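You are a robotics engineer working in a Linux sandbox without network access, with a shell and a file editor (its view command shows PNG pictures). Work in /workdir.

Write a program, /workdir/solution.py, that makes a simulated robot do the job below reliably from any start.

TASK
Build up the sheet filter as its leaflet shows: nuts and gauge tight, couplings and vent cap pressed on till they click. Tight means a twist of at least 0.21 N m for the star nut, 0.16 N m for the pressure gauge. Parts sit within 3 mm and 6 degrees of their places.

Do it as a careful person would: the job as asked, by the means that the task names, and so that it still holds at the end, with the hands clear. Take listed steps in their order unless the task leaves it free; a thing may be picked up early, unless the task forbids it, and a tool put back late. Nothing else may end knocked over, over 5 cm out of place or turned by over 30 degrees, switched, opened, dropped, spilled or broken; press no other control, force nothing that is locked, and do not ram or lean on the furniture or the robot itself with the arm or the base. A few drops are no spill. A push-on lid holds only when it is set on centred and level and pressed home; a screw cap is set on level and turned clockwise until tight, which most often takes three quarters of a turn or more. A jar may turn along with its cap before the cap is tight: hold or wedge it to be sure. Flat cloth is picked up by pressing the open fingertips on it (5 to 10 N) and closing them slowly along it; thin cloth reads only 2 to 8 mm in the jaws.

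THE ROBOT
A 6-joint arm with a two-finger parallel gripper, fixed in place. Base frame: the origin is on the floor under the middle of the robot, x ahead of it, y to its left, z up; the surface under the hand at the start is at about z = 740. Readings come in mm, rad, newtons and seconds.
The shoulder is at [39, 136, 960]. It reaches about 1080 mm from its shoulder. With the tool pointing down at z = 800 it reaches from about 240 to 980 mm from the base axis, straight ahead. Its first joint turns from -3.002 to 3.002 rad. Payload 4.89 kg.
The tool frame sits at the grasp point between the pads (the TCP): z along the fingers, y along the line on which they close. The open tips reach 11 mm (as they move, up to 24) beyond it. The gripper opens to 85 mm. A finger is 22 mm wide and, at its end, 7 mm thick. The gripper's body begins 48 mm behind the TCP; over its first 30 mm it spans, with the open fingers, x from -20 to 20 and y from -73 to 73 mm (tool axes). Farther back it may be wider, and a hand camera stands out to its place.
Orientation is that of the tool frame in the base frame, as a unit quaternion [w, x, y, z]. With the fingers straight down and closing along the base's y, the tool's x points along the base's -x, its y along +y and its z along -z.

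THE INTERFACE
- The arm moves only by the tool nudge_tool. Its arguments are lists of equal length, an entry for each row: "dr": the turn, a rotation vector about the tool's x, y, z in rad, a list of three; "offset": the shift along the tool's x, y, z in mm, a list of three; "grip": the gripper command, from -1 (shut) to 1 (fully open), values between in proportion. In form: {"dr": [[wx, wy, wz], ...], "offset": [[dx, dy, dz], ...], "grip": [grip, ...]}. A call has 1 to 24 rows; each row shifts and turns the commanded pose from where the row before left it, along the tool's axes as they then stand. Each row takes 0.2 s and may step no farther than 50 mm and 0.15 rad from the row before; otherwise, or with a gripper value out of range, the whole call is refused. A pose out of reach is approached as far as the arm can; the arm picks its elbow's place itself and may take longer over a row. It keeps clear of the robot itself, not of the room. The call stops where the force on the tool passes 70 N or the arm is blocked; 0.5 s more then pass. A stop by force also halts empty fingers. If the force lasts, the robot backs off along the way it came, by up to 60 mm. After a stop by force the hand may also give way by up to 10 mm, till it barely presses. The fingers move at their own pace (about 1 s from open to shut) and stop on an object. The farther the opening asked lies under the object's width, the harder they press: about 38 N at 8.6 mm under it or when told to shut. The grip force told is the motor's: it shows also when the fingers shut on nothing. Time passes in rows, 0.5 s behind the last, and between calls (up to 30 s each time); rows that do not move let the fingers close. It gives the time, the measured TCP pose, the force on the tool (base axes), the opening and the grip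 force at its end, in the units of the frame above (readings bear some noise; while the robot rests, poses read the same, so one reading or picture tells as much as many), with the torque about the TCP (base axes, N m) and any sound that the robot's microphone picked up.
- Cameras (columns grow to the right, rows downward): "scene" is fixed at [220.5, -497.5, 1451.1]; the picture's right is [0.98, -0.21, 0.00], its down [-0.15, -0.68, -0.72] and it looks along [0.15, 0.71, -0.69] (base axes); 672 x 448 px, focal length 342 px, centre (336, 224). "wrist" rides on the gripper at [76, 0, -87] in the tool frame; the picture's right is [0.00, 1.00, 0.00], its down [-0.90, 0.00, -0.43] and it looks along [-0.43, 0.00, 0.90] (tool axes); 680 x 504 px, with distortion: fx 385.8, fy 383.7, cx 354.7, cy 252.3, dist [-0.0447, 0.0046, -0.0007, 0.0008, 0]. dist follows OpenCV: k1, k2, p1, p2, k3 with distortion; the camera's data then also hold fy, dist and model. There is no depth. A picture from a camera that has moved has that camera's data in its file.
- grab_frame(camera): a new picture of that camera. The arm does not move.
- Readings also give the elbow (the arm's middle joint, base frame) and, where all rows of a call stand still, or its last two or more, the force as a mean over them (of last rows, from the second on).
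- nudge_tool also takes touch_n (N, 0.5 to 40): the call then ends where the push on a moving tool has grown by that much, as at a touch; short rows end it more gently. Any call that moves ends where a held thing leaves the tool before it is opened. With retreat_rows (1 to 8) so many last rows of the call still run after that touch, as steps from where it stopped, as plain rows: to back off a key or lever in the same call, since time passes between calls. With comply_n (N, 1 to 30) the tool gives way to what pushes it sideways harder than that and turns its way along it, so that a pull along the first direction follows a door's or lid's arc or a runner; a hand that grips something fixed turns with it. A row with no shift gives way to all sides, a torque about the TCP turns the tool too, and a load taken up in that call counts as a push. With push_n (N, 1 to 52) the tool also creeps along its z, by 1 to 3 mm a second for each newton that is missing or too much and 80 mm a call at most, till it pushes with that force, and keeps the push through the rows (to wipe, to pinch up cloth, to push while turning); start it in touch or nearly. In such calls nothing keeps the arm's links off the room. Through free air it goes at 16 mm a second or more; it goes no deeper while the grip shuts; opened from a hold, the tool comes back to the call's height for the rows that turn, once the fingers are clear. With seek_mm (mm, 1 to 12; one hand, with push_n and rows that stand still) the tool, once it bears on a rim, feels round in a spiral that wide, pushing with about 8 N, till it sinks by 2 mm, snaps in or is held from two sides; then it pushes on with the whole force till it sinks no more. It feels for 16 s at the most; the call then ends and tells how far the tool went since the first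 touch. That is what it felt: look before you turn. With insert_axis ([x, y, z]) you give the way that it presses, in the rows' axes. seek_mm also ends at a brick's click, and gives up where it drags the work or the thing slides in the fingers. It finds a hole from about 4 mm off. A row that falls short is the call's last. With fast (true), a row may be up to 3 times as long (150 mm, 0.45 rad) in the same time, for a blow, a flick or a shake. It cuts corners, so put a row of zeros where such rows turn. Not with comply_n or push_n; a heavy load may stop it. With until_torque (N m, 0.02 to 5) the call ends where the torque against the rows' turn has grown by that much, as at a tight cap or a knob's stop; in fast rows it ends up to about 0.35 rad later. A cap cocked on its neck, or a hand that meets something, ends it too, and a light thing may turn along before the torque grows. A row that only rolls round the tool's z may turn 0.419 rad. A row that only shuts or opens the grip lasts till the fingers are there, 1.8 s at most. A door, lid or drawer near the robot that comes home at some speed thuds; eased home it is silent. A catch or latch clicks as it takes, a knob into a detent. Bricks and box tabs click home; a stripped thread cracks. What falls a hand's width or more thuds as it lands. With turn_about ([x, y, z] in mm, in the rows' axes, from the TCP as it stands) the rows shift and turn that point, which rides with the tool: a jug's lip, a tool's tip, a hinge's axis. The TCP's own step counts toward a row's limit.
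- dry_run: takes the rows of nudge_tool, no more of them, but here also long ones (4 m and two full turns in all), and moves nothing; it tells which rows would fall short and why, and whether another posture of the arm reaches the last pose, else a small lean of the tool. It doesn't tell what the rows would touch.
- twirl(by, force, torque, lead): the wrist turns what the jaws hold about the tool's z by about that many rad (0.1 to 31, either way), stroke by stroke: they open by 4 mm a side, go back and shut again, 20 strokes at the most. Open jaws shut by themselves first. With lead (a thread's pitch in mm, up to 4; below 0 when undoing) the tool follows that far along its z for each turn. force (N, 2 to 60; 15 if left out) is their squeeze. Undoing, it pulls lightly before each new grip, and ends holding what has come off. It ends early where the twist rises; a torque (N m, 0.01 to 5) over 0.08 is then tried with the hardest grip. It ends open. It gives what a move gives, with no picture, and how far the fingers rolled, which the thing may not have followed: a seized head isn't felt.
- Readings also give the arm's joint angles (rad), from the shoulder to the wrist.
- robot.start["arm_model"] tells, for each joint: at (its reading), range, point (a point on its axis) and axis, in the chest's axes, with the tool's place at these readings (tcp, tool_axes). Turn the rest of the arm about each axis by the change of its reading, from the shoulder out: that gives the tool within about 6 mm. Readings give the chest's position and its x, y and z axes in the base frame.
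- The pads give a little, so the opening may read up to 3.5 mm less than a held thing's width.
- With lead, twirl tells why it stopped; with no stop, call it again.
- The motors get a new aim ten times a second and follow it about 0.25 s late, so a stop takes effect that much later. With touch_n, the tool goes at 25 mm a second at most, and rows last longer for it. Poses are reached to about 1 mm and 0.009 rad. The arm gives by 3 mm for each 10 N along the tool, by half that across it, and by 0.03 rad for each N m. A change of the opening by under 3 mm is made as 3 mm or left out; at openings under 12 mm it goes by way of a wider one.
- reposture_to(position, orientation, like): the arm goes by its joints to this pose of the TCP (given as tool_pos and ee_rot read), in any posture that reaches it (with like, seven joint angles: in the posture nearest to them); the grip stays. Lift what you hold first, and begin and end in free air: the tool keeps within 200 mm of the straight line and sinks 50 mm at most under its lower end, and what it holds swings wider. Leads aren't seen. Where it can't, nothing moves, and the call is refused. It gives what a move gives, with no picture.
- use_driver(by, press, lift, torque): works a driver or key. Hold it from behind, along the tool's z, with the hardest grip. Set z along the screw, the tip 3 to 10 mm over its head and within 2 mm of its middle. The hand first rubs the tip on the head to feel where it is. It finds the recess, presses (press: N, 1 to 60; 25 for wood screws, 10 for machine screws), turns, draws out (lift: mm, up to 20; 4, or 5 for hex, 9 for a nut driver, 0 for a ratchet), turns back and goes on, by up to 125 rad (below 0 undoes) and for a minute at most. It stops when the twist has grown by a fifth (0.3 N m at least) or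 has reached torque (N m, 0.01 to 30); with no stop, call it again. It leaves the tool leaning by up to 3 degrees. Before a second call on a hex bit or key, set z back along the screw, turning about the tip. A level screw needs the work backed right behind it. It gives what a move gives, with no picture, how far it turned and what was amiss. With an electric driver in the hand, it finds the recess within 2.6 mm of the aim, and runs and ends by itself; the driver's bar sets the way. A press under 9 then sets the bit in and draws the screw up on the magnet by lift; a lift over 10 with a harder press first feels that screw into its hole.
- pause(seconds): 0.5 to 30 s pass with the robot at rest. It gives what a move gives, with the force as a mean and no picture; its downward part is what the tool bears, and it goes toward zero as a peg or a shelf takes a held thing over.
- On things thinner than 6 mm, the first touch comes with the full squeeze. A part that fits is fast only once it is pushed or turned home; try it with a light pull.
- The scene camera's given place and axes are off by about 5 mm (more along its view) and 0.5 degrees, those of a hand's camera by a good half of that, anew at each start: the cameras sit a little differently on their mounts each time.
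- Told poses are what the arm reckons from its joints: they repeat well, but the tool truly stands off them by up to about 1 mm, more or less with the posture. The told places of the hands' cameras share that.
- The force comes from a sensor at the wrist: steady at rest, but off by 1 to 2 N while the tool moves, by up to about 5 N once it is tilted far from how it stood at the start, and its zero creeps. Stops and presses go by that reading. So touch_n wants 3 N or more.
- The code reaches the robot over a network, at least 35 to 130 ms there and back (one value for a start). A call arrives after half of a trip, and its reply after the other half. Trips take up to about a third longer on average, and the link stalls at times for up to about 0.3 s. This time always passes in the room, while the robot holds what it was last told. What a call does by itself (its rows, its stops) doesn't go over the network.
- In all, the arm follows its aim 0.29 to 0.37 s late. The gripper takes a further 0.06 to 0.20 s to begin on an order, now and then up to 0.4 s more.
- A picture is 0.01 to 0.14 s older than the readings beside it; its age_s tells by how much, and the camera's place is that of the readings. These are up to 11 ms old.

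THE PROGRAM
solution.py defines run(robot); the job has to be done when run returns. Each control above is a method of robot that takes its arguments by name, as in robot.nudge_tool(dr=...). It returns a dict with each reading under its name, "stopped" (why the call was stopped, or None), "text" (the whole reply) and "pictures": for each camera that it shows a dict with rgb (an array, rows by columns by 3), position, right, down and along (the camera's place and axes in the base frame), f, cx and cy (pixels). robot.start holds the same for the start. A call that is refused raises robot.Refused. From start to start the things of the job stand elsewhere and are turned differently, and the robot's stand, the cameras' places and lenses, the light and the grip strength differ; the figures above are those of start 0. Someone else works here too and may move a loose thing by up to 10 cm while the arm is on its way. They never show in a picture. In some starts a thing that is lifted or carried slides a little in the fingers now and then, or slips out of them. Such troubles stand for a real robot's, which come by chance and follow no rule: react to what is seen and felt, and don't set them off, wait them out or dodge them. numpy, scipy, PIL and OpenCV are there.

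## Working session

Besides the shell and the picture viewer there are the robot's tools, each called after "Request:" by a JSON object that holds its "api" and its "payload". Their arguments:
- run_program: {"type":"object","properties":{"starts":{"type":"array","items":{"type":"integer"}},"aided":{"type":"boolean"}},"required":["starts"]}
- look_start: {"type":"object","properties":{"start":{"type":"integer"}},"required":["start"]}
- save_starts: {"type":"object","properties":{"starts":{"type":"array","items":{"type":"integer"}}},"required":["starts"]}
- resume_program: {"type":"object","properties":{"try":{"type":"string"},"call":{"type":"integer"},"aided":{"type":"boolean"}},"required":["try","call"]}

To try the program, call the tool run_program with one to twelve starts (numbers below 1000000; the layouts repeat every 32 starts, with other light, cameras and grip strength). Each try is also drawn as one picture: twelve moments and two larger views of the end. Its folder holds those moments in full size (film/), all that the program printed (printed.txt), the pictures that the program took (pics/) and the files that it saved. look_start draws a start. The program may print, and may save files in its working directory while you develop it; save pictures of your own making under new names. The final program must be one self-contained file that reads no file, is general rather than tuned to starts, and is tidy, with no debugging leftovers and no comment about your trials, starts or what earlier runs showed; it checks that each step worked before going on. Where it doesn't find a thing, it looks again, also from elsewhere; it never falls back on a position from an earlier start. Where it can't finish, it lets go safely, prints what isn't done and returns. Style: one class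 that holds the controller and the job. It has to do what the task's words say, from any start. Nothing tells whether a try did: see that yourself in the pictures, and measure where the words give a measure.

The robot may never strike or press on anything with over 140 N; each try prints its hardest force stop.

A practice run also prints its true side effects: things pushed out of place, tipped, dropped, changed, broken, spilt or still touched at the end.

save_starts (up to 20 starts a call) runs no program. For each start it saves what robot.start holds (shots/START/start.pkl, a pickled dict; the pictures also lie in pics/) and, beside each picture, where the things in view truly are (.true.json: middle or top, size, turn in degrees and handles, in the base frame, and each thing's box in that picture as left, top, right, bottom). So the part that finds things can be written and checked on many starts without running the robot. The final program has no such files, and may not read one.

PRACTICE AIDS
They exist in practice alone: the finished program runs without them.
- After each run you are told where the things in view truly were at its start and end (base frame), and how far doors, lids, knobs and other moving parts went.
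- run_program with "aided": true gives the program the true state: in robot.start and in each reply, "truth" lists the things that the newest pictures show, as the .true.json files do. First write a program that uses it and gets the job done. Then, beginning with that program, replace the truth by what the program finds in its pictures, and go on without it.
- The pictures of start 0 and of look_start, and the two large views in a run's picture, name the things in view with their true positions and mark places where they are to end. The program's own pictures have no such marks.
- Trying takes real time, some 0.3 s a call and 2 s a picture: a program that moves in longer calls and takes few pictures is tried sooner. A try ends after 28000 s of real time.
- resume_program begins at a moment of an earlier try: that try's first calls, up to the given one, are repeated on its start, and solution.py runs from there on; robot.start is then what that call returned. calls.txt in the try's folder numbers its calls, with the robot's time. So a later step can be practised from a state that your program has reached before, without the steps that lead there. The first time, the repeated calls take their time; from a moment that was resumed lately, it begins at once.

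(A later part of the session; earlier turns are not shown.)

```bash
cd /workdir && sed -n 341,680p src/d_job.py
```

```text
        shape = SHAPES[part.kind]
        spins = range(0, 360, 30 if shape.ripple else 10) if shape.profile else (0, 180)
        shifts = (0, 4, -4, 8, -8) if shape.profile else (0, 20, -20, 40, -40, 55, -55)
        spin, pitch, shift = np.array(list(product(spins, range(-180, 180, 5), shifts))).T
        axes = part.axes @ turn([roll, 0, 0]) @ hand_axes(np.radians(spin), np.radians(pitch))
        across = heading(bearing(axes[..., 1]) + np.pi / 2) if shape.profile else part.axes[:, 0]
        place = part.place + part.axes @ middle + axes[..., 2] * (bite - tip_reach(width)) + shift[:, None] * across
        on_lobes = (spin % 60 > 0) & (shape.ripple > 0)
        usable = (axes[:, 2, 2] < -0.55) & (abs(axes[:, 2, 1]) < (0.27 if shape.profile else 0.87))
        usable &= within_reach(place, axes) & within_reach(place + 35 * UP, axes)
        if part.axes[2, 2] > 0.9 and length((part.place - PIVOT)[:2]) < 850 and shape.profile:
            usable &= (pitch % 20 == 0) & (spin % 30 == 0) | (pitch == 0)
        place, axes, pitch, shift, on_lobes = (values[usable] for values in (place, axes, pitch, shift, on_lobes))
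        square = (pitch == 0) & (shift == 0) & ~on_lobes & (usual and part.axes[2, 2] > 0.7)
        found, shallowest = [], 2.2 if shape.profile else 2.2 + 3 * length(part.axes[2, :2])
        for gap in (13, 6) if len(place) else ():
            lift = np.max([lift_needed(*robot_balls(place, axes, width + more), boxes, 0.8) for more in (gap, 0)], 0)
            places = place + np.maximum(lift, 0)[:, None] * UP
            depth = grip_depth(sides, width, (places - part.place) @ part.axes, part.axes.T @ axes)
            balls = robot_balls(places + 8 * UP, axes, width + gap)
            crowding = sum(np.clip(lift_needed(*balls, blocks, margin), 0, 10) / 10
                           for blocks, margin in ((boxes, 4), (boxes, 8), (self.fence(), 8)))
            posture = posture_of(places, axes)
            cost = (3 * ~square + crowding + 0.6 * (gap < 10) + 0.5 * on_lobes - 0.2 * np.minimum(depth, 7)
                    + 0.005 * abs(shift) + 2 * (1 + axes[:, 2, 2]) + 6 * abs(axes[:, 2, 1]) * ~square
                    + 0.1 * abs(posture.roll) + ramp(np.hypot(posture.distance, posture.height), 790, STRETCH)
                    + 5 * (width < 10) + 0.5 * self.setbacks * self.chance.random(len(place)))
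            found += [(cost[k], Grasp(places[k], axes[k], width + gap, width, depth[k], np.radians(pitch[k]), square[k]))
                      for k in np.flatnonzero((depth > shallowest) & (lift < shape.grip + bite + 2.5))]
        return found

    def rests(self, held, grasp, tilt, without=None):
        """Free places on the table for a held part, with its axis at that tilt: (tool place, tool axes), the best first."""
        shape, boxes = SHAPES[held.kind], self.obstacles(without)
        if abs(grasp.pitch - tilt) > np.radians(56):
            return []
        grid = np.array(list(product(*(np.arange(low + 30, high - 30, 35) for low, high in self.zone.T[:2]), [0])))
        spots = self.base.place + grid @ self.base.axes.T
        room = np.min([gap_to(spots, block) for block in boxes], 0) - (15 if shape.profile else 65)
        distance = length((spots - PIVOT)[:, :2])
        cost = (length(spots - grasp.place) + 0.5 * length(spots - self.base.place) - 4 * np.minimum(room, 60)
                + 3 * np.maximum(distance - (700 if tilt else 800), 0) + 60 * self.setbacks * self.chance.random(len(spots)))
        order = [k for k in np.argsort(cost) if room[k] > 12 and 380 < distance[k] < 890][:40]
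        k, yaw = np.array(list(product(order, range(0, 360, 15))), int).reshape(-1, 2).T
        axes = hand_axes(np.radians(yaw), grasp.pitch - tilt)
        foot = ((held.place + hull(shape) @ held.axes.T) @ hand_axes(0.0, grasp.pitch - tilt)[2]).min()
        places = spots[k] - axes @ middle_of(held) * [1, 1, 0] - foot * UP
        lift = lift_needed(*robot_balls(places, axes, shape.width + 10), boxes, 0.8)
        crowded = lift_needed(*robot_balls(places + 14 * UP, axes, shape.width + 10), boxes, 10) > 0
        cost = cost[k] + 40 * abs(posture_of(places, axes).roll - posture_of(grasp.place, grasp.axes).roll) + 200 * crowded
        usable = (lift < (4 if tilt or shape.height < 15 else 0.5)) & within_reach(places, axes) & within_reach(places + 60 * UP, axes)
        return [(places[j], axes[j]) for j in np.argsort(cost) if usable[j]]

    def plan(self, part, moves, without):
        """A grasp, and where to set the part down, such that after so many moves it can be taken square."""
        tried = {}
        for grasp in self.grasps(part, without):
            if grasp.square:
                return grasp, None
            held = in_hand(part, grasp.place, grasp.axes)
            for tilt in {0: (), 1: (0,), 2: (np.pi / 2, -np.pi / 2)}[moves]:
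                tried[grasp.pitch] = tried.get(grasp.pitch, 0) + 1
                for place, axes in self.rests(held, grasp, tilt, without)[:30:10] if tried[grasp.pitch] <= 12 else ():
                    laid = Part(part.kind, place + axes @ held.place, axes @ held.axes, 0)
                    if self.plan(laid if tilt else levelled(laid), moves - 1, without):
                        return grasp, (place, axes)
        return None

    # ------------------------------------------------------------ handling a part

    def take(self, part, grasp):
        shape, along = SHAPES[part.kind], grasp.axes[:, 2]
        self.travel(grasp.place - 30 * along, grasp.axes, grasp.opening)
        self.slide(grasp.place - 20 * along, step=5)
        if not self.slide(grasp.place, step=5, touch_n=6):
            missing = length(self.aim - grasp.place)
            self.slide(self.aim - (1.5 if missing < 3.5 else 30) * along)
            if missing >= 3.5:
                raise RuntimeError(f"the fingers met something on their way to the {part.kind}")
        if grasp.depth < 4.5 and not self.slide(self.aim - 9 * UP, step=3, touch_n=3.5):
            self.slide(self.aim + (tip_reach(grasp.width) - tip_reach(grasp.opening) - 0.5) * UP)
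        self.set_jaws(max(grasp.width - shape.squeeze, 0))
        if self.state["gripper_force"] < 5 or abs(self.state["gripper_width"] - grasp.width) > 4.5:
            raise RuntimeError(f"the jaws did not close on the {part.kind}")
        self.held = in_hand(part, *self.pose())
        self.held.place[1] -= middle_of(self.held)[1]
        self.forget(part)

    def release(self, width):
        self.set_jaws(width + 9)
        self.slide(self.aim - 35 * self.aim_axes[:, 2])

    def set_down(self, place, axes):
        self.travel(place + 15 * UP, axes)
        self.slide(place - 8 * UP, step=3, touch_n=3.5)
        self.slide(self.aim + 0.7 * UP)
        self.release(SHAPES[self.let_go().kind].width)

    def shoves(self, part, pull, boxes):
        """Tool poses from which the shut fingertips can move a part by pull, either from behind it or pressed on its
        top: (cost, place, axes, run-up) of the best."""
        shape, way = SHAPES[part.kind], pull / length(pull)
        points = part.place + hull(shape) @ part.axes.T
        middle = points.mean(0)
        if shape.profile:
            backs, tops = [middle + way * ((points - middle) @ way).min()], [[*middle_of(part)[:2], points[:, 2].max()]]
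        else:
            edges = np.array([(65, 0), (-65, 0), *product((-45, 0, 45), (-26, 26))]) @ part.axes[:, :2].T
            outward = np.array([(1, 0), (-1, 0)] + [(0, -1), (0, 1)] * 3) @ part.axes[:, :2].T
            backs = (middle + edges)[heading(bearing(outward)) @ way < -0.7]
            tops = part.place + np.array([[x, 0, shape.height] for x in (-45, -22, 22, 45)]) @ part.axes.T
        yaw, tilt = np.radians(list(product(range(0, 360, 15), range(-50, 51, 10)))).T
        axes = hand_axes(yaw + bearing(way), tilt)
        tips = 11 * np.sign(tilt)[:, None] * axes[..., 0] - tip_reach(0) * axes[..., 2]
        options = [(np.inf, None, None, 0)]
        for point, run_up in [*product(backs, (14, 21, 30)), *product(np.array(tops), (0,))]:
            places = (np.array([*point[:2], TABLE]) if run_up else point) - run_up * way + tips
            free = within_reach(places, axes) & within_reach(places + 30 * UP, axes) & within_reach(places + pull, axes)
            if not free.any():
                continue
            places, turns = places[free], axes[free]
            lift = np.max([lift_needed(*robot_balls(places + share * (pull + run_up * way), turns, 0),
                                       boxes + part_boxes(part) * (share == 0 < run_up), 1) for share in (0, 0.3, 0.6, 1)], 0)
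            room = points[length((points - point)[:, :2]) < 18, 2].max() - TABLE - 2.4 if run_up else 1.5
            cost = ((25 * abs(tilt) + 12 * abs(np.sin(2 * yaw)))[free] + 0.3 * abs(np.cross(way, point - middle)[2])
                    + (0.5 * run_up + lift if run_up else 60) + 5 * self.setbacks * self.chance.random(len(lift)))
            k = np.argmin(cost + 1e3 * (lift > room))
            options += [(cost[k], places[k] + max(lift[k], 0) * UP, turns[k], run_up)] * int(lift[k] <= room)
        return min(options, key=lambda option: option[0])

    def shove(self, part):
        """Moves a part that the jaws cannot take toward free room."""
        boxes, points = self.obstacles(part), part.place + hull(SHAPES[part.kind]) @ part.axes.T
        ways = heading(np.radians(np.arange(0, 360, 15))) @ self.base.axes.T
        shifts = np.arange(5, 151, 5)[:, None, None] * ways
        hindered = np.maximum.accumulate(hindrance(points, shifts, boxes + self.fence()))
        pulls, hindered = shifts[8::7].reshape(-1, 3), hindered[8::7].ravel()
        room = np.min([gap_to(part.place + pulls, block) - 0.6 * (block[-1] - TABLE) for block in boxes], 0)
        cost = (np.maximum(length((part.place + pulls - PIVOT)[:, :2]), 830) - np.minimum(room, 50) + 0.1 * length(pulls)
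                + 40 * np.clip(hindered - 1.5, 0, 8) + 15 * self.setbacks * self.chance.random(len(pulls)))
        least, best = np.inf, None
        for k in np.argsort(cost)[:30]:
            if cost[k] + 15 < least:
                effort, *move = self.shoves(part, pulls[k], boxes)
                if cost[k] + effort < least:
                    least, best = cost[k] + effort, (pulls[k], *move)
        if best is None:
            raise RuntimeError(f"the {part.kind} is out of the hand's reach")
        pull, place, axes, run_up = best
        self.travel(place + 20 * UP, axes, 0)
        if not self.slide(place - (0 if run_up else 6) * UP, step=3, touch_n=4) and run_up:
            self.slide(self.aim + UP)
        if run_up:
            self.slide(self.aim + pull * (1 + (run_up - 8) / length(pull)), step=5, touch_n=15)
        else:
            self.slide(self.aim + pull, step=6, push_n=8, insert_axis=(-self.aim_axes[2]).tolist())
        self.slide(self.aim - 3 * pull / length(pull) + 25 * UP)
        self.forget(part)
        self.loose.append(part._replace(place=part.place + 0.7 * pull, score=np.inf))

    def fetch(self, kind):
        """Ends with a part of the kind held square, after bringing it nearer or standing it up if need be."""
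        for _ in range(6):
            part = self.locate(kind)
            plans = (self.plan(part, moves, part) for moves in range(3 if SHAPES[kind].profile else 2))
            grasp, rest = next(filter(None, plans), (None, None))
            if grasp is None or self.fumbles > 1:
                self.setbacks, self.fumbles = self.setbacks + 1, 0
                self.shove(part)
                continue
            self.fumbles += 1
            self.take(part, grasp)
            self.fumbles = 0
            if rest is None:
                return
            self.set_down(*rest)
        raise RuntimeError(f"the {kind} could not be stood up within reach")

    def measure_hold(self):
        """Looks at the held part and notes how it sits in the fingers."""
        shape, view, (place, axes) = SHAPES[self.held.kind], self.snap(), self.pose()
        spread = [1, 0.7, 1.5, 0, 0, 0.1, 1] if shape.profile else [5, 1, 4, 0.02, 0.1, 0.03, 0.3]
        foot, square, slid = place + axes @ self.held.place, axes @ np.diag([1, -1, -1]), axes[:, 2 if shape.profile else 0]
        fits = [fit_outline([view], top_face(shape), foot + shift * slid, square, spread, (3, 2, 1.2, 0.8)) for shift in (0, -5, 5)]
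        fit = fits[np.argmax([fit.hits for fit in fits] + np.array([0.1, 0, 0]))]
        if fit.hits < 0.55:
            raise RuntimeError(f"the {self.held.kind} does not sit square in the fingers")
        self.held = in_hand(self.held._replace(place=fit.place, axes=fit.axes), place, axes)

    # ------------------------------------------------------------ fitting a part

    def foot_height(self):
        place, axes = self.pose()
        return (place + axes @ self.held.place)[2] - TABLE

    def put_on(self, step):
        """Leads the held part down over its post till it bears, and lets go of it there."""
        shape, goal, axes = SHAPES[step.kind], self.goal(step), self.mounting_axes(step)

        def tool_at(height):
            return goal.place + (height - step.seat) * UP - axes @ self.held.place

        self.travel(tool_at(step.post + 16), axes)
        self.measure_hold()
        if not shape.profile:
            axes = axes @ np.diag([1, -1, -1]) @ self.held.axes.T
        self.slide(tool_at(step.post + 7), axes, step=4)
        self.clicked = False
        for aside in [(0, 0)] if shape.profile else [(0, 0), (1, 0), (-1, 0), (0, 1), (0, -1), (1, 1), (-1, -1), (1, -1), (-1, 1)]:
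            aside = 0.9 * goal.axes[:, :2] @ aside
            if aside.any():
                self.follow([(self.aim + 2.5 * UP, axes), (tool_at(self.foot_height() + 2.5) + aside, axes)])
            self.slide(tool_at(step.seat - 4) + aside, step=5, touch_n=6)
            if self.foot_height() < step.seat + 6:
                break
        if shape.profile:
            self.follow([(self.aim, axes)] * 3, push_n=9, seek_mm=4)
        if self.foot_height() > (step.seat + 6 if step.finish == "lay" else step.post - 2.5):
            raise RuntimeError(f"the {step.kind} did not go over its post")
        self.let_go()

    def feel_top(self, step):
        """Sets the shut fingertips on the part; tells how much too high its top stands."""
        top = self.goal(step).place + (SHAPES[step.kind].height + tip_reach(0)) * UP
        self.travel(top + 22 * UP, self.mounting_axes(step), 0)
        self.slide(top - 5 * UP, step=4, touch_n=4)
        return self.pose()[0][2] - top[2]

    def twirl_nut(self):
        for _ in range(5):
            self.state = self.robot.twirl(by=14, lead=THREAD_PITCH, torque=NUT_TWIST)
            self.aim, self.aim_axes = self.pose()
            if "rose to the torque" in self.state["text"]:
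                return
        raise RuntimeError("the nut does not get tight")

    def screw_gauge(self, step):
        """Turns the gauge in short strokes, which keep the fingers clear of the stack, till the twist is reached."""
        shape, middle = SHAPES[step.kind], self.mounting_axes(step)
        place = np.array([*self.goal(step).place[:2], self.aim[2] + 1.5])
        for _ in range(36):
            self.set_jaws(shape.width + 8)
            self.slide(place, turn(0.5 * UP) @ middle)
            unloaded = self.state["wrist_torque"][2]
            self.set_jaws(shape.width - shape.squeeze)
            angle, twist = 0.5, 0.0
            while angle > -0.45 and twist < GAUGE_TWIST:
                angle = max(angle - (0.34 if twist < 0.05 else 0.08), -0.5)
                self.slide(place, turn(angle * UP) @ middle)
                twist = self.state["wrist_torque"][2] - unloaded
            if twist >= GAUGE_TWIST:
                return
        raise RuntimeError("the gauge does not get tight")

    def make_fast(self, step):
        """Screws or presses the part home, and checks that it is."""
        if step.finish == "twirl":
            self.twirl_nut()
        if step.finish == "screw":
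            self.screw_gauge(step)
        self.release(SHAPES[step.kind].width)
        if step.finish == "lay":
            return
        proud = self.feel_top(step)
        for force in PRESSES if step.finish == "press" and -4 < proud < 9 else ():
            self.follow([(self.aim, self.aim_axes)] * 6, push_n=force)
            if self.clicked:
                break
        self.slide(self.aim + 45 * UP)
        if not (self.clicked if step.finish == "press" else abs(proud) < 2.5):
            raise RuntimeError(f"the {step.kind} is not home")

    def is_laid(self, step):
        """Whether a flat part or collar that got away has come to lie in its place."""
        shape, goal = SHAPES[step.kind], self.goal(step)
        views = self.look_at(middle_of(goal), 150, self.mounting_axes(step))
        fit = fit_outline(views, top_face(shape, holes=False), goal.place, goal.axes, [1, 1, 3, 0, 0, 0.01, 0.2], (2.5, 1.5, 1))
        return fit.hits > 0.7 and length(fit.place - goal.place) < 1.8

    def recover(self):
        """Frees the hand: what it holds is set down on the table."""
        if self.held:
            pitch = np.arctan2(self.held.axes[0, 2], -self.held.axes[2, 2])
            grasp = Grasp(self.aim, self.aim_axes, self.opening, self.opening, 0, pitch, False)
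            for tilt in (0, np.pi / 2, -np.pi / 2):
                for rest in self.rests(self.held, grasp, tilt)[:1]:
                    return self.set_down(*rest)
            self.slide(np.array([*self.aim[:2], TABLE + 15]), step=5, touch_n=4)
            self.let_go()
        self.release(min(self.state["gripper_width"], 76))

    def do_step(self, step):
        for attempt in range(TRIES):
            self.setbacks = attempt
            try:
                if attempt:
                    near_goal = length((self.aim - self.goal(step).place)[:2]) < 40
                    self.recover()
                    if step.finish == "lay" and near_goal and self.is_laid(step):
                        break
                self.fetch(step.kind)
                self.put_on(step)
                self.make_fast(step)
                break
            except self.troubles as trouble:
                print(f"{step.kind}: {trouble}")
        else:
            raise RuntimeError(f"the {step.kind} could not be fitted")
        self.loose = [part for part in self.loose if part.kind != step.kind or part.score < np.inf]
        self.fitted.append(self.goal(step))

    def get_bearings(self):
        for _ in range(3):
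            try:
                self.find_filter()
                views = self.survey()
                self.leaflet = find_leaflet(views, self.base)
                self.calibrate(views)
                return self.take_stock([remount(view, self.mount) for view in views], 40)
            except self.troubles as trouble:
                print(f"Looking round: {trouble}")
        raise RuntimeError("the filter and its parts could not be made out")

    def build(self):
        try:
            self.get_bearings()
            for step in STEPS:
                self.do_step(step)
            print("The filter is built up.")
        except self.troubles as trouble:
            print(f"Stopped: {trouble}. Not fitted: " + ", ".join(step.kind for step in STEPS[len(self.fitted):]))
            with suppress(*self.troubles):
                self.recover()
        self.slide(np.array([*self.aim[:2], max(self.aim[2], TABLE + 230)]))


def run(robot):
    FilterBuilder(robot).build()
```

```bash
cd /workdir && cat dev/wrap.py dev/inject.py dev/ed.py dev/sv.py dev/et.py dev/es.py dev/ef.py; ls runs | tail -30; ls dev
```

```text
# ======== development wrapper
import time, pickle, traceback, builtins
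LOG = open('log.txt', 'w')
def print(*a): builtins.print(*a, file=LOG, flush=True)
TRUTH = []
class Abort(Exception): pass
CLOCK_LIMIT, SETBACK_LIMIT = 2600, 9
np.set_printoptions(precision=1, suppress=True, linewidth=200)
class Spy:
    def __init__(s, robot):
        s.r, s.start, s.Refused, s.n, s.last, s.pics = robot, robot.start, robot.Refused, 0, robot.start, 0
    def __getattr__(s, name):
        def call(**k):
            s.n += 1
            o = getattr(s.r, name)(**k)
            if name == 'grab_frame':
                s.pics += 1
                TRUTH.append(o.get('truth'))
                return o
            s.last = o
            opts = {a: b for a, b in k.items() if a not in ('dr', 'offset', 'grip')}
            if opts or o['stopped'] or 'heard' in o['text']:
                extra = [l for l in o['text'].split('\n') if 'heard' in l or 'seek' in l or 'felt' in l or 'twist' in l or 'rolled' in l]
                print(f"      #{s.n} {name} {opts} p={np.array(o['tool_pos'])} F={np.array(o['contact_force'])} w={o['gripper_width']} gf={o['gripper_force']} {(o['stopped'] or '')[:70]} {' '.join(extra)[:260]}")
            return o
        return call
def brief(x):
    if isinstance(x, Part): return f"<{x.kind} {x.place} z{(x.axes[:,2]*100).round().astype(int)} yaw{np.degrees(bearing(x.axes[:,0])):.0f} s{x.score:.2f}>"
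    if isinstance(x, Grasp): return f"<G {x.place} z{(x.axes[:,2]*100).round().astype(int)} o{x.opening:.0f} d{x.depth:.1f} p{np.degrees(x.pitch):.0f} sq{int(x.square)}>"
    if isinstance(x, Step): return x.kind
    if isinstance(x, View): return 'V'
    if isinstance(x, (list, tuple)): return '[' + ' '.join(map(brief, x[:4])) + ('..%d' % len(x) if len(x) > 4 else '') + ']'
    if isinstance(x, np.ndarray): return str(x) if x.size < 4 else 'M'
    if isinstance(x, float): return '%.2f' % x
    return str(x)
def traced(name, after=None, args=True):
    f = getattr(FilterBuilder, name)
    def g(self, *a, **k):
        if self.state['clock'] > CLOCK_LIMIT or self.setbacks > SETBACK_LIMIT: raise Abort(f'limit t={self.state["clock"]} fitted={len(self.fitted)}')
        t = time.process_time(); n0 = self.robot.n; p0 = self.robot.pics
        try:
            r = f(self, *a, **k)
        except Exception as e:
            print(f"  {name}({' '.join(map(brief, a)) if args else ''}) #{n0}-{self.robot.n} RAISED {e}" + (f" w={self.state['gripper_width']} gf={self.state['gripper_force']} F={self.state['contact_force']}" if name == 'take' else ''))
            raise
        print(f"  {name}({' '.join(map(brief, a)) if args else ''}) #{n0}-{self.robot.n} pic{p0}-{self.robot.pics} t={self.state['clock']:.0f} cpu={time.process_time()-t:.1f} -> {brief(r) if r is not None else ''} {after(self) if after else ''}")
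        return r
    setattr(FilterBuilder, name, g)
TRACED = dict(find_filter=lambda s: brief(s.base), calibrate=lambda s: brief(s.base) + ' mount ' + str(s.mount * [1, 1, 1, 1e3, 1e3, 1e3]),
              take_stock=lambda s: brief(s.leaflet) + '\n    ' + '\n    '.join(map(brief, s.loose)), inspect=None, take=lambda s: 'w=%.1f' % s.state['gripper_width'],
              set_down=None, shove=None, measure_hold=lambda s: brief(s.held), put_on=None, feel_top=None, screw_gauge=None, make_fast=None,
              is_laid=None, recover=None, do_step=None)
for _n, _a in TRACED.items():
    if hasattr(FilterBuilder, _n): traced(_n, _a, _n not in ('calibrate', 'take_stock'))
_travel = FilterBuilder.travel
def travel(self, place, axes, opening=None):
    p0 = self.aim
    try: _travel(self, place, axes, opening)
    except RuntimeError as e:
        if 'slipped' not in str(e):
            print('   TRAVEL from', p0, 'to', place, np.array(posture_of(place, axes)) * [100, 1, 1, 100, 100, 100], 'now', np.array(posture_of(*self.pose())) * [100, 1, 1, 100, 100, 100], self.state['text'].replace('\n', ' | ')[:700])
        raise
FilterBuilder.travel = travel
def run(robot):
    b = FilterBuilder(Spy(robot))
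    try:
        b.build()
    except Exception as e:
        print(traceback.format_exc()); builtins.print('EXC', repr(e)[:100])
    builtins.print('fitted', len(b.fitted))
    pickle.dump(dict(base=tuple(b.base) if b.base else None, mount=b.mount, truth=TRUTH, leaflet=tuple(b.leaflet) if b.leaflet else None), open('cal.pkl', 'wb'))
    print('END clock', b.state['clock'], 'calls', b.robot.n, 'pics', b.robot.pics, 'cpu', round(time.process_time()))


# ======== practice only: lets parts fall near the filter to exercise the recovery
CLOCK_LIMIT, SETBACK_LIMIT = 2300, 99
TRIES = 7
RNG = None
STEPS = [s._replace(finish='lay', seat=120) if s.kind == 'nut' else s._replace(finish='lay', seat=33.5) if s.kind == 'gauge' else s for s in STEPS]
_put_on, _follow, _do_step = FilterBuilder.put_on, FilterBuilder.follow, FilterBuilder.do_step
def put_on(self, step):
    global RNG
    RNG = RNG or np.random.default_rng(int(abs(self.mount[0]) * 1e6))
    self.armed = self.drops == 0
    try: _put_on(self, step)
    finally: self.armed = False
def follow(self, poses, step=40.0, **options):
    if getattr(self, 'armed', False) and self.held and len(poses) > 2:
        self.armed = False; self.drops += 1
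        local = (np.array([p for p, _ in poses]) - self.base.place) @ self.base.axes
        near = np.flatnonzero(length(np.maximum(abs(local[:, :2] - [0, -28]) - [100, 75], 0)) < (50 if not SHAPES[self.held.kind].profile else 25))
        k = int(RNG.choice(near))
        _follow(self, poses[:max(k - 1, 1)], step)
        kind, width = self.held.kind, SHAPES[self.held.kind].width
        self.opening = width + 4
        print(f'DROP {kind} at {local[k].round()}')
        try: _follow(self, poses[max(k - 1, 1):k + 2] or poses[-1:], step)
        finally: self.opening = width
        self.set_jaws(width + 4)
    return _follow(self, poses, step, **options)
def do_step(self, step):
    self.drops = 0; t = self.state['clock']
    try:
        _do_step(self, step); print(f'STEP {step.kind} ok {self.state["clock"] - t:.0f}s')
    except RuntimeError as e:
        print(f'STEP {step.kind} FAILED {self.state["clock"] - t:.0f}s')
        with suppress(RuntimeError): self.recover()
        self.fitted.append(self.goal(step))
        self.loose = [p for p in self.loose if p.kind != step.kind or p.score < np.inf]
FilterBuilder.put_on, FilterBuilder.follow, FilterBuilder.do_step = put_on, follow, do_step
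A,V,C,J='src/a_shapes.py','src/b_vision.py','src/c_arm.py','src/d_job.py'
def sub(f,a,b):
    s=open(f).read();assert s.count(a)==1,(f,a[:60],s.count(a));open(f,'w').write(s.replace(a,b))
def between(f,a,b,new):
    s=open(f).read();i=s.index(a);j=s.index(b,i);open(f,'w').write(s[:i]+new+s[j:])
import pickle,json,sys,time,glob,os
for f in sorted(glob.glob('src/[a-z]_*.py')):exec(compile(open(f).read(),f,'exec'))
from dev.mont import mont
np.set_printoptions(precision=2,suppress=True,linewidth=200)
def load(f,tag,mount=np.zeros(6)):
    d=pickle.load(open(f,'rb'));out=[]
    for p in d['pics']:
        if p['tag']==tag:
            q=dict(p['pic']);q['rgb']=cv2.imdecode(q['rgb'],1);out.append(make_view(q,mount))
    return out,d
FILES=sorted(glob.glob('runs/*/survey.pkl'))
def paint(t):
    im=np.zeros(t['red'].shape+(3,));im[:]=(60,90,60)
    for k,c in dict(white=(255,255,255),black=(0,0,0),red=(0,0,255),blue=(255,80,0),yellow=(0,230,255)).items():im+=(np.array(c)-im)*t[k][...,None]
    return im.astype(np.uint8)
def bgr(v):return np.clip(v.soft[...,::-1]**2-4,0,255).astype(np.uint8).copy()
def overlay(v,outlines,k=3,box=None,col=(0,255,0)):
    im=cv2.resize(bgr(v),None,fx=k,fy=k,interpolation=cv2.INTER_CUBIC);P=[]
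    for pts in outlines:
        p=(project(v,pts)+.5)*k-.5;P.append(p)
        for q in p:cv2.circle(im,(int(q[0]*16),int(q[1]*16)),16,col,-1,cv2.LINE_AA,4)
    if box=='auto':
        P=np.vstack(P);a=np.maximum(P.min(0)-30,0).astype(int);b=(P.max(0)+30).astype(int);im=im[a[1]:b[1],a[0]:b[0]]
    return im
NAME={'sheet':'filter sheet','blue plate':'filter plate','red plate':'filter plate','cover':'pressure cover','collar':'thrust collar','nut':'star nut','gauge':'pressure gauge','vent cap':'vent cap','blue coupling':'hose coupling','red coupling':'hose coupling'}
def err(p,truth):
    h=SHAPES[p.kind].height+11*(p.kind=='cover');c=p.place+p.axes[:,2]*h/2
    t=min((t for t in truth if t['name']==NAME[p.kind]),key=lambda t:length(c-t['centre']),default=None)
    return (np.full(3,999.),None) if t is None else (c-t['centre'],t)
def picfiles(run):return sorted(glob.glob(f'runs/{run}/pics/*_wrist.json'),key=lambda f:int(os.path.basename(f).split('_')[0]))[1:]
def pic(f,mount=np.zeros(6)):
    q=json.load(open(f));q['rgb']=cv2.imread(f[:-4]+'png')[...,::-1].copy();return make_view(q,mount)
def runviews(run,a,b):
    c=pickle.load(open(f'runs/{run}/cal.pkl','rb'))
    return [pic(f,c['mount']) for f in picfiles(run)[a:b]],Part(*c['base']),c
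class R:
    start=dict(ee_rot=[0,0,1,0],tool_pos=[445,194,1079]);Refused=KeyError
def topview(V,base,h=0):
    tot=0;W=0
    for v in V:
        plane=np.column_stack([CELL*base.axes[:,:2],base.place+base.axes@ZONE_CORNER+h*UP-v.origin])
        tot=tot+cv2.warpPerspective(np.dstack([bgr(v)*v.weight[...,None],v.weight]).astype(np.float32),v.camera@v.axes.T@plane,ZONE_CELLS,flags=cv2.WARP_INVERSE_MAP+1)
    return (tot[...,:3]/(tot[...,3:]+1e-6)).astype(np.uint8)[::-1],tot[::-1,:,3]
def truth_of(s):
    T=[]
    for cam in('scene','wrist'):
        for t in json.load(open(f'shots/{s}/pics/000_{cam}.true.json'))['things']:
            if not any(t['name']==u['name'] and t['centre']==u['centre'] for u in T):T.append(t)
    return T
def tool_of(v0):
    """tool pose from the nominal camera pose"""
    C=np.column_stack([[0,1,0],[-.9037,0,-.4282],[-.4282,0,.9037]]);A=v0.axes@C.T
    return v0.origin-A@CAMERA,A
import re
def holds(run):
    """(kind, picture index, expected foot z in the tool frame, log line) of each in-hand look"""
    out=[]
    for l in open(f'runs/{run}/log.txt'):
        m=re.match(r'  take\(<([a-z ]+) \[.*<G \[([^\]]*)\].*sq(\d)',l)
        if m:kind,z=m[1],float(m[2].split()[2])-TABLE-(11.6 if m[1]=='sheet' else 0)
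        m=re.match(r'  measure_hold\(\) #\d+-\d+ pic(\d+)',l)
        if m:out.append((kind,int(m[1]),z,l))
    return out
from dev.sv import *
def calls(pref):
    for f in sorted(glob.glob(f'runs/{pref}*/cal.pkl')):
        d=os.path.dirname(f)[5:];n=0
        for l in open(f'runs/{d}/log.txt'):
            n+=l.startswith('STEP')
            m=re.match(r'  inspect\(<([a-z ]+) \[.*> (\d+) M[^)]*\) #\S+ pic(\d+)-(\d+) .*-> (.*)',l)
            if m and SHAPES[m[1]].profile and m[3]!=m[4] and 'sinf' in l:yield d,n,m[1],int(m[2]),int(m[3]),int(m[4]),m[5].strip()
for i,(d,n,kind,dist,a,b,old) in enumerate(calls(sys.argv[1])):
    if i%2!=int(sys.argv[2]) or len(sys.argv)>3 and kind not in sys.argv[3:]:continue
    V,B,c=runviews(d,a,b);f=FilterBuilder(R);f.base=B;f.leaflet=Part(*c['leaflet']);f.fitted=[f.goal(s) for s in STEPS[:n]]
    T=(c['truth'][a] or [])+(c['truth'][a+1] or [])
    if not T:continue
    F=f.detect(V,kind,f.obstacles(),144)
    print(d[4:],a,kind,dist,'old' if old else '-',*[f"| {((middle_of(p)-B.place)@B.axes).round()} t{np.degrees(np.arccos(p.axes[2,2].clip(-1,1))):.0f}/{(err(p,T)[1] or {}).get('tilt')} s{p.score:.2f} e{length(err(p,T)[0]):.1f}" for p in F],flush=True)
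from dev.ef import *
for n,f in enumerate(sorted(glob.glob('runs/02[5-9]*/cal.pkl'))):
    if n%2!=int(sys.argv[1]):continue
    d=os.path.dirname(f)[5:];L=open(f'runs/{d}/log.txt').read();m=re.search(r'calibrate\(\) #\S+ pic(\d+)-',L);m0=re.search(r'find_filter\(\) #\S+ pic\d+-(\d+)',L)
    if not m:continue
    V,B,c=runviews(d,int(m0[1]),int(m[1]));t=time.time();F=dedupe(find_flats(V,40));T=truth_of(int(d.split('start')[1]))
    print(d,len(V),f'{time.time()-t:.0f}s',*[f"| {p.kind[:3]} h{p.score:.2f} e{length(err(p,T)[0]):.1f}" for p in F if length((p.place-B.place)[:2])>8],flush=True)
from dev.sv import *
def calls(pref):
    for f in sorted(glob.glob(f'runs/{pref}*/cal.pkl')):
        d=os.path.dirname(f)[5:]
        for l in open(f'runs/{d}/log.txt'):
            m=re.match(r'  inspect\(<([a-z ]+) \[.*> (\d+) M[^)]*\) #\S+ pic(\d+)-(\d+) .*-> (.*)',l)
            if m and not SHAPES[m[1]].profile and m[3]!=m[4]:yield d,m[1],int(m[2]),int(m[3]),int(m[4]),m[5].strip()
def dedupe(F):
    out=[]
    for p in sorted(F,key=lambda p:-p.score):
        if all(length(middle_of(p)-middle_of(q))>14 for q in out):out.append(p)
    return out
if __name__=='__main__':
  for n,(d,kind,dist,a,b,old) in enumerate(calls(sys.argv[1])):
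    if n%2!=int(sys.argv[2]):continue
    V,B,c=runviews(d,a,b);t=time.time()
    F=dedupe(find_flats(V,144));T=[u for u in (c['truth'][a] or [])+(c['truth'][a+1] or [])]
    o=np.array(re.search(r'\[([^\]]*)\]',old)[1].split(),float) if old else None
    same=[p for p in F if o is not None and p.kind==kind and length(p.place-o)<6]
    print(d[4:],a,kind,dist,('both' if same else 'LOST') if old else '-',f'{time.time()-t:.1f}s',*[f"| {p.kind} {((p.place-B.place)@B.axes).round()} t{np.degrees(np.arccos(p.axes[2,2])):.0f} h{p.score:.2f} e{length(err(p,T)[0]):.1f}" for p in F],flush=True)
027_start7
028_start0
028_start11
028_start12
028_start2
028_start22
028_start26
028_start29
028_start3
028_start5
028_start6
028_start7
028_start8
029_start11
029_start12
029_start14
029_start20
029_start3
029_start30
029_start7
029_start8
030_start1
030_start10
030_start13
030_start15
030_start17
030_start18
030_start25
030_start4
030_start9
a.png
b.png
ba.py
c.png
cal.pkl
cal2.pkl
case.py
col.py
core.py
crop.py
drops.py
e1.py
e_survey.py
ed.py
ef.py
ef.txt
ef0.txt
ef1.txt
es.py
et.py
et.txt
inject.py
lay.png
lay.py
layouts.pkl
lib0.py
lib1.py
m_scene0.png
m_scene1.png
m_scene2.png
m_scene3.png
m_wrist0.png
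m_wrist1.png
m_wrist2.png
m_wrist3.png
mont.py
nf.py
o.png
pl.py
rect.py
show.py
steep.pkl
sv.py
t.py
t2.py
t3.py
tab.py
tab2.py
tab3.py
tri.py
vis.py
vw.py
wrap.py
x1.py
```

```bash
cd /workdir && export OMP_NUM_THREADS=1 OPENBLAS_NUM_THREADS=1 && cp -r src src_bak_030 && python -m dev.drops 030 | cut -c1-220 | tail -130; cat dev/pl.py dev/lay.py dev/case.py | head -120
```

```text
start1 p25 sheet [-101  -61  161] -> [-114  -65    8] tilt7 yaw68 iTDiTO ok 120s
start1 p32 blue plate [65 90 90] -> [82 99  6] tilt0 yaw1 iTO ok 59s
start1 p37 sheet [-22  29 162] -> [-73  68   9] tilt15 yaw20 l..iiTDiTO ok 135s
start1 p52 red plate [ 18 -10 168] -> [130 -99   6] tilt0 yaw80 l....iititiPiTO ok 158s
start1 p75 sheet [-16 -56 162] -> [ -17 -118    7] tilt11 yaw0 liiP..iiP..iiPiPiTDiTO ok 302s
start1 p106 blue plate [ 26 -34 166] -> [ 23 -40  48] tilt109 yaw0 liiTDiTO ok 107s
start1 p117 sheet [  -5 -109  120] -> [ -14 -145   18] tilt14 yaw52 .iiTO ok 68s
start1 p126 cover [ 10  18 169] -> [ 17 134  12] tilt155 yaw26 l.....SSSSSS FAILED 672s
start1 p274 collar [ 51   0 171] -> [132   0   4] tilt0 yaw-65 l.iiTO ok 77s
start1 p291 collar [-68  61 143] -> [-72  93   4] tilt0 yaw2 iiTO ok 167s
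start1 p300 nut [ 52   0 175] -> [491  -4  14] tilt90 yaw-55 l.iititiPiiPiitlixiti cut
start10 p27 sheet [-88 -49 162] -> [-123  -69   32] tilt15 yaw6 .iiTO ok 90s
start10 p36 blue plate [ 22 -59 165] -> [  25 -115   30] tilt22 yaw55 iiTO ok 56s
start10 p43 sheet [  0   0 164] -> [-22  82  11] tilt161 yaw3 liiPiTDiTO ok 135s
start10 p56 red plate [  -3 -100  127] -> [   0 -149   10] tilt9 yaw19 iiT!DliTO ok 120s
start10 p68 sheet [-82 -13 161] -> [-119  -18   37] tilt33 yaw5 .iiTO ok 69s
start10 p77 blue plate [ 32 -85 128] -> [  67 -141    6] tilt0 yaw18 iiTO ok 57s
start10 p84 sheet [-77  38 164] -> [-114   59    9] tilt15 yaw3 iiTDiTO ok 99s
start10 p93 cover [ -2  21 169] -> [-1 61 18] tilt12 yaw-0 liiPiiTDiTO ok 149s
start10 p108 collar [ 86 -25 167] -> ? li.iiTO ok 89s
start10 p121 collar [-52   0 170] -> [-31 172   9] tilt90 yaw19 l.iiPiiTDiTO ok 174s
start10 p138 nut [ 52   0 175] -> [86 -2 18] tilt0 yaw66 l.iiTDiTO ok 109s
start10 p151 nut [ -9  71 140] -> [19 99 10] tilt0 yaw-86 iiTO ok 85s
start10 p158 gauge [  0 -73  96] -> [-451  143 -722] tilt92 yaw-37 l.....SS....iit....i.S.i...iit....i.SS.iiP.. FAILED 894s
start10 p356 vent cap [ -39 -118  104] -> [ -63 -137    9] tilt0 yaw-20 iTO ok 83s
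start13 p28 sheet [ -24 -110   91] -> [ -36 -139   19] tilt14 yaw54 .iiTO ok 98s
start13 p37 blue plate [ 26 -60 164] -> ? .iiTO ok 67s
start13 p46 sheet [-16 -39 162] -> ? l.....SiPiTDiTO ok 287s
start13 p100 red plate [136  56 161] -> [141  91   6] tilt0 yaw76 iTDiTO ok 127s
start13 p107 sheet [-16  33 162] -> ? l.iiTDiTO ok 123s
start13 p120 blue plate [ 74 -78 123] -> [ 115 -126    6] tilt0 yaw26 iititiPiTO ok 145s
start13 p133 sheet [-71  63 127] -> [ 0 -1 88] tilt0 yaw-1 iTO ok 57s
start13 p138 cover [ 13  16 169] -> [ 63 113  17] tilt3 yaw-64 l.iiTO ok 79s
start13 p149 collar [ 93 -66 110] -> [  29 -160    4] tilt0 yaw68 iiTO ok 76s
start13 p156 collar [ -2 -66 138] -> [  29 -160    4] tilt0 yaw68 .iiTO ok 80s
start13 p165 nut [ 86  18 172] -> [191  25  14] tilt90 yaw-54 liiPititiP.iiTDiTO ok 241s
start13 p188 nut [-52   0 175] -> ? l.i...i.SSSSSS FAILED 776s
start13 p0 gauge [-61 -88  98] -> [-448 -183   15] tilt0 yaw64  cut
start15 p28 sheet [-76  85 105] -> [-103   96   11] tilt8 yaw-3 .iiTO ok 103s
start15 p37 blue plate [  19 -102   95] -> [  24 -143   12] tilt6 yaw15 iiTO ok 66s
start15 p44 sheet [-23  72 127] -> [-42 104  16] tilt12 yaw-5 iiTO ok 58s
start15 p51 red plate [ 18 -35 166] -> [ 11 -36  51] tilt90 yaw-0 l..i.t.....SSSSS FAILED 707s
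start15 p207 sheet [-35 -76 124] -> [ -56 -110   17] tilt37 yaw-7 iiPiTDiT!DliT!DiT!iT!D FAILED 309s
start15 p230 blue plate [131   1 166] -> [198 -15   6] tilt0 yaw30 .iiTDiTO ok 116s
start15 p241 sheet [-39 -47 161] -> [-107  -72   28] tilt23 yaw-1 ..iiTO ok 78s
start15 p252 cover [ 40  14 168] -> [76 68 18] tilt14 yaw-5 l.iiTDiTO ok 109s
start15 p265 collar [ 52   0 170] -> [ 54 -15  92] tilt0 yaw-50 l.i..i..SiTO ok 236s
start17 p26 sheet [  0   0 164] -> [-59  63   8] tilt14 yaw1 l.iiTDiTO ok 155s
start17 p45 blue plate [  65 -149   76] -> [  81 -182    6] tilt0 yaw-26 iiTO ok 99s
start17 p52 sheet [  0   0 164] -> [-24  63   9] tilt172 yaw14 liiPiiPiiPiPiTDiTO ok 321s
start17 p75 red plate [102  91  68] -> [121  71  14] tilt14 yaw-5 iTO ok 60s
start17 p80 sheet [-40 -67 127] -> [ -61 -113   22] tilt20 yaw34 .....SiTDiTO ok 225s
start17 p123 blue plate [ 19  -8 168] -> [ 137 -139   26] tilt90 yaw-10 l.....SSSSSS FAILED 695s
start17 p285 sheet [-126   76   73] -> [-154   77   11] tilt21 yaw77 iTDiTO ok 82s
start17 p292 cover [ 17  13 169] -> [ 27 103  13] tilt179 yaw24 l.....SSSS cut
start18 p32 sheet [-98 -61 116] -> [-136  -60   20] tilt11 yaw-3 .iiTO ok 95s
start18 p41 blue plate [ 16 -13 168] -> [116 -25  29] tilt22 yaw28 l.iiTO ok 71s
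start18 p52 sheet [-56 -33 164] -> [-93 -46  36] tilt31 yaw6 iiTDiTO ok 104s
start18 p61 red plate [ 125 -143   60] -> [ 113 -169    6] tilt0 yaw90 iTO ok 52s
start18 p66 sheet [-30 -29 162] -> [-72 -48  32] tilt32 yaw-8 l.....SiTDiTO ok 238s
start18 p112 blue plate [ 72  64 130] -> [102  82  14] tilt7 yaw-10 .iiTO ok 69s
start18 p121 sheet [  0   0 164] -> [ -2  16 110] tilt61 yaw-0 liiTO ok 60s
start18 p130 cover [ 20  38 166] -> [38 76 18] tilt5 yaw-1 liiTDiTO ok 90s
start18 p141 collar [ 52   0 170] -> [231 -69   9] tilt90 yaw-23 l.iiPi....SiTO ok 278s
start18 p193 collar [-52   0 170] -> [ 77 -42  12] tilt0 yaw-61 l.iiTO ok 127s
start18 p204 nut [ 93   9 171] -> [214 -41  10] tilt0 yaw-51 liititiPiit.i.iixix.iix FAILED 301s
start18 p238 nut [-37  14 176] -> [166 150  10] tilt180 yaw24 l.iiTO ok 86s
start18 p249 gauge [-21 -72  98] -> [-135  -58   16] tilt64 yaw38 l...iiTDiTO ok 116s
start18 p266 vent cap [-107   15  179] -> [-222   89    9] tilt180 yaw-37 ..iiTDiTDiTDiTDiTDiTDiTDiTDiTD cut
start25 p32 sheet [  0   0 164] -> [-21 -39  37] tilt11 yaw-1 liiTDiTO ok 140s
start25 p43 blue plate [  0   0 168] -> [ -6 -37  43] tilt151 yaw-1 liiPiTO ok 114s
start25 p54 sheet [-10  23 163] -> ? liiPiPiTDiT!iTO ok 214s
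start25 p71 red plate [111  86  93] -> ? it...iiTO ok 116s
start25 p86 sheet [-36 -22 164] -> [-95 -94  23] tilt157 yaw-24 l.iiTDiTO ok 110s
start25 p99 blue plate [-36 -99  96] -> [ -48 -135    6] tilt0 yaw0 iiTO ok 65s
start25 p106 sheet [  0   0 164] -> [-17  73   6] tilt171 yaw0 liiPiiTDiTO ok 143s
start25 p121 cover [ 21  -8 169] -> [ 184 -160   12] tilt0 yaw-52 l.....SiTO ok 229s
start25 p166 collar [ 93  -3 166] -> [134  -5   4] tilt0 yaw-66 liiTO ok 69s
start25 p175 collar [-49  19 170] -> [ 52   0 108] tilt0 yaw68 li...i.SiTDiTO ok 254s
start25 p220 nut [ 52   0 175] -> [68 94 10] tilt180 yaw-42 liiTDiTDiT!iTO ok 173s
start25 p237 nut [-52   0 175] -> [112 152  10] tilt0 yaw-44 l.iiTO ok 108s
start25 p248 gauge [-34 -96  93] -> [ -71 -162   16] tilt64 yaw-43 l.iit.iiTDiTO ok 136s
start25 p267 vent cap [-81 -12 185] -> [-117  -17    9] tilt0 yaw-6 iiTO ok 86s
start25 p276 blue coupling [ 60 -74 100] -> ? .....SiTD cut
start4 p27 sheet [-145  -87   77] -> [-179 -106   14] tilt0 yaw0 .iiTO ok 92s
start4 p36 blue plate [ 44  56 161] -> [116  64  23] tilt45 yaw13 .iiTDiTO ok 106s
start4 p47 sheet [-10  23 164] -> [-31  66  15] tilt1 yaw1 l...iiTDiTO ok 119s
start4 p64 red plate [  0   0 169] -> [ 15 -54  42] tilt159 yaw4 l.iiPiTDiTO ok 138s
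start4 p79 sheet [-146  -86   78] -> [-182  -57   14] tilt0 yaw0 .iiTO ok 70s
start4 p88 blue plate [139 -97  82] -> [ 157 -103    6] tilt0 yaw26 iTO ok 52s
start4 p93 sheet [  0   0 164] -> [-14  38  33] tilt70 yaw0 l.....SSSSSS FAILED 665s
start4 p240 cover [  0   0 169] -> [ -1 151  12] tilt0 yaw-2 l.iiPiTDiTO ok 127s
start4 p255 collar [ 59 -21 170] -> [130  98   9] tilt90 yaw-89 li.iiTDiT!DlitiT!DliTDiTO ok 275s
start4 p286 collar [-53   0 170] -> [-19 -12 104] tilt0 yaw-32 l.iixiixiiP.iiPi...i.SiTO ok 423s
start4 p349 nut [ 75  12 176] -> [253 132  13] tilt56 yaw-22 l.iiti cut
start9 p28 sheet [-19 -10 164] -> [-49 -70  45] tilt175 yaw26 l.iiTO ok 104s
start9 p39 blue plate [ -2  21 168] -> ? l.iiTO ok 76s
start9 p50 sheet [-65 -48 163] -> [ 0  0 40] tilt180 yaw0 .iiTO ok 60s
start9 p59 red plate [  0   0 168] -> [ 11 -53  42] tilt163 yaw1 l.iiPiiTDiTO ok 158s
start9 p76 sheet [-32  68 127] -> [-54 100   2] tilt0 yaw-2 iiTO ok 65s
start9 p83 blue plate [-11 -59 166] -> [ -14 -141    6] tilt0 yaw-3 iiTO ok 67s
start9 p90 sheet [-10  19 163] -> [-23  92   2] tilt180 yaw0 liiTO ok 62s
start9 p99 cover [ 74  90 119] -> [109 101  12] tilt0 yaw21 iiTO ok 61s
start9 p106 collar [ 52   0 170] -> [188  70   4] tilt0 yaw-23 l.i.iiTO ok 96s
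start9 p121 collar [-13  20 166] -> [ 52   0 108] tilt0 yaw-69 liiTDiTO ok 104s
start9 p132 nut [ 95   6 170] -> [139  13  10] tilt0 yaw-45 liiTO ok 74s
start9 p141 nut [  50 -117   70] -> [  87 -144   13] tilt58 yaw19 iiTDiTO ok 96s
start9 p150 gauge [  0 -74  96] -> [ -15 -181   15] tilt180 yaw-14 liiTDiTDiTO ok 153s
start9 p163 vent cap [-20   7 185] -> [-134   38    9] tilt0 yaw42 ..iiTO ok 85s
start9 p176 blue coupling [-124  -77   66] -> [-127  -41   10] tilt90 yaw86 iiTDiTDiTDiTDiTO ok 272s
start9 p193 red coupling [ -75 -112   87] -> [ -92 -142   22] tilt0 yaw-23 iiTO ok 103s
from dev.lay import *
exec(open('dev/wrap.py').read().split('def traced')[0].split('class Spy')[0].replace("LOG = open('log.txt', 'w')",'LOG=sys.stdout')+'def brief'+open('dev/wrap.py').read().split('def brief')[1].split('def traced')[0])
def mk(run,s,nfit):
    c=pickle.load(open(f'runs/{run}/cal.pkl','rb'));b,parts=layout(s);b.base=Part(*c['base']);stock(b,parts);b.leaflet=Part(*c['leaflet'])
    b.fitted=[b.goal(x) for x in STEPS[:nfit]];b.loose=[p for p in b.loose if SHAPES[p.kind].profile or p.kind=='cover'];return b
def P(kind,pl,z,yaw):
    z=np.array(z,float)/length(np.array(z,float));x=heading(np.radians(yaw));x=x-UP*(x@z)/z[2] if abs(z[2])>.3 else np.cross(z,UP);x/=length(x)
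    return Part(kind,np.array(pl,float),np.column_stack([x,np.cross(z,x),z]),1)
def tryit(b,p):
    b.loose.append(p);t=time.time()
    pl=next(filter(None,(b.plan(p,m,p) for m in range(3 if SHAPES[p.kind].profile else 2))),None)
    print(brief(p),brief(pl),round(time.time()-t,1));t=time.time();b.robot.log=[]
    try:b.shove(p);print('   shove',brief(b.loose[-1]),[((l[0]-b.base.place)@b.base.axes).round() for l in b.robot.log[-3:]],b.robot.log[-1][1][:,2],round(time.time()-t,1))
    except RuntimeError as e:print(e)
    b.loose.pop()
if __name__=='__main__':
  b=mk('028_start12',12,6)
  for p in (P('sheet',[571.5,418.3,747.5],[21,19,96],132),P('sheet',[576.9,440.9,740],[0,0,1],135),P('sheet',[600,390,747.5],[21,19,96],132)):tryit(b,p)
  b=mk('028_start26',26,7);b.loose=[p for p in b.loose if p.kind!='cover'];tryit(b,P('cover',[1051.5,299,740],[0,0,1],139))
  b=mk('028_start29',29,14);b.loose=[];tryit(b,P('blue coupling',[623.2,-864.5,750.3],[-77,64,0],0))
from dev.sv import *
KIND={v:k for k,v in NAME.items()}
class Fake:
    Refused=KeyError
    def __init__(s,start):s.start=start;s.p=np.array(start['tool_pos'],float);w,x,y,z=start['ee_rot'];s.R=Rotation.from_quat([x,y,z,w]).as_matrix();s.t=0;s.log=[]
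    def nudge_tool(s,dr,offset,grip,**k):
        for r,o in zip(dr,offset):
            assert length(np.array(o))<=50 and length(np.array(r))<=.15,(o,r)
            s.p=s.p+s.R@o;s.R=s.R@turn(r);s.t+=.2;s.log.append((s.p,s.R))
        s.t+=.7;q=Rotation.from_matrix(s.R).as_quat()
        return dict(tool_pos=s.p,ee_rot=[q[3],*q[:3]],stopped=None,contact_force=np.zeros(3),gripper_force=30,gripper_width=0,text='',clock=s.t)
    def grab_frame(s,camera):
        q=dict(s.start['pictures']['wrist']);w,x,y,z=s.start['ee_rot'];R0=Rotation.from_quat([x,y,z,w]).as_matrix();D=s.R@R0.T
        q['position']=s.p+D@(np.array(q['position'])-s.start['tool_pos'])
        for k in('right','down','along'):q[k]=D@np.array(q[k])
        return dict(pictures=dict(wrist=q))
def layout(s):
    st=pickle.load(open(f'shots/{s}/start.pkl','rb'));f=find_base(make_view(st['pictures']['wrist'],np.zeros(6)))
    if f is None:return None
    b=FilterBuilder(Fake(st));b.base=Part('base',np.array([*f.place[:2],TABLE]),f.axes,1)
    parts=[]
    for t in truth_of(s):
        if t['name'] in KIND:
            k=KIND[t['name']];A=turn(UP*np.radians(t['yaw']))@turn([0,np.radians(t['tilt']),0]);h=SHAPES[k].height+11*(k=='cover')
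            parts.append(settled(Part(k,np.array(t['centre'])-A[:,2]*h/2,A,1)))
    return b,parts
def stock(b,parts):
    b.leaflet=Part('leaflet',b.base.place+b.base.axes@[0,185,0],b.base.axes,1)
    b.detect=lambda v,kind,bx,top:[p for p in parts if p.kind==kind]
    globals()['find_leaflet']=lambda *a:b.leaflet
    b.loose=list(parts);points=np.vstack([part.place+hull(SHAPES[part.kind])@part.axes.T for part in b.loose]+[b.base.place])
    local=(points-b.base.place)@b.base.axes;b.zone=np.array([local.min(0),local.max(0)])
    b.rails=[box(part,x,0,9,84,12) for part in b.loose for x in(-30,30) if part.kind=='sheet' and part.place[2]>TABLE+6]
def layout(s):
    st=pickle.load(open(f'shots/{s}/start.pkl','rb'));f=find_base(make_view(st['pictures']['wrist'],np.zeros(6)))
    for g in glob.glob(f'runs/*_start{s}/cal.pkl'):
        c=pickle.load(open(g,'rb'))
        if c.get('base'):f=Part(*c['base'])
    if f is None:
        p=st['pictures']['scene'];v=make_view(p,np.zeros(6));v=v._replace(weight=np.ones_like(v.weight));best=None
        sh=[t for t in truth_of(s) if t['name']=='filter sheet'];A=turn(-UP*np.pi/4);fld=edge_field(v.soft)
        for x in np.arange(520,800,3):
            for y in np.arange(240,540,3):
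                at,fa=edge_marks(v,[x,y,TABLE]+BASE_EDGES[:,:3]@A.T,np.cross(UP,BASE_EDGES[:,3:])@A.T);i=np.rint(at).astype(int)
                sc=(fld[i[:,1].clip(0,447),i[:,0].clip(0,671)]*fa).real.mean()
                if best is None or sc>best[0]:best=(sc,x,y)
        f=Part('base',np.array([*best[1:],TABLE]),A,best[0])
    b=FilterBuilder(Fake(st));b.base=Part('base',np.array([*f.place[:2],TABLE]),f.axes,1)
    parts=[]
    for t in truth_of(s):
        if t['name'] in KIND:
            k=KIND[t['name']];A=turn(UP*np.radians(t['yaw']))@turn([0,np.radians(t['tilt']),0]);h=SHAPES[k].height+11*(k=='cover')
            parts.append(settled(Part(k,np.array(t['centre'])-A[:,2]*h/2,A,1)))
    return b,parts
from dev.drops import *
def show(pref,name,n=14,skip=0,pat=''):
    for x in cases(pref):
        if brief_case(*x).startswith(name):
            d,c,B,l,seg=x
            def loc(m):
                p=np.array(m[2].split(),float)
                return m[1]+str(((p-B.place)@B.axes).round(1)).replace('  ',' ') if len(p)==3 and p[2]>700 else m[0]
            out=[re.sub(r'(<[a-zG ]+ |p=)\[([^\]]*)\]',loc,y) for y in seg[1:] if not y.startswith(('  recover','    <')) and re.search(pat,y)]
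            out=[re.sub(r"inspect\(<.*> (\d+) M[^)]*\)",r"insp\1",y) for y in out]
            out=[re.sub(r" #\d+-\d+| t=\d+| cpu=[\d.]+|#\d+ nudge_tool |, 'insert_axis[^}]*| s(inf|\d\.\d+)|stopped in |: the force on the tool changed by.*|take\(<[^>]*>",'',y) for y in out]
            print('==',name);print('\n'.join(re.sub(' +',' ',y)[:200] for y in out[skip:skip+n] if y.startswith(' ')))
if __name__=='__main__':
    for a in sys.argv[2:]:
        a=a.split(',');show(sys.argv[1],a[0],*map(int,a[1:3]),*a[3:])
```

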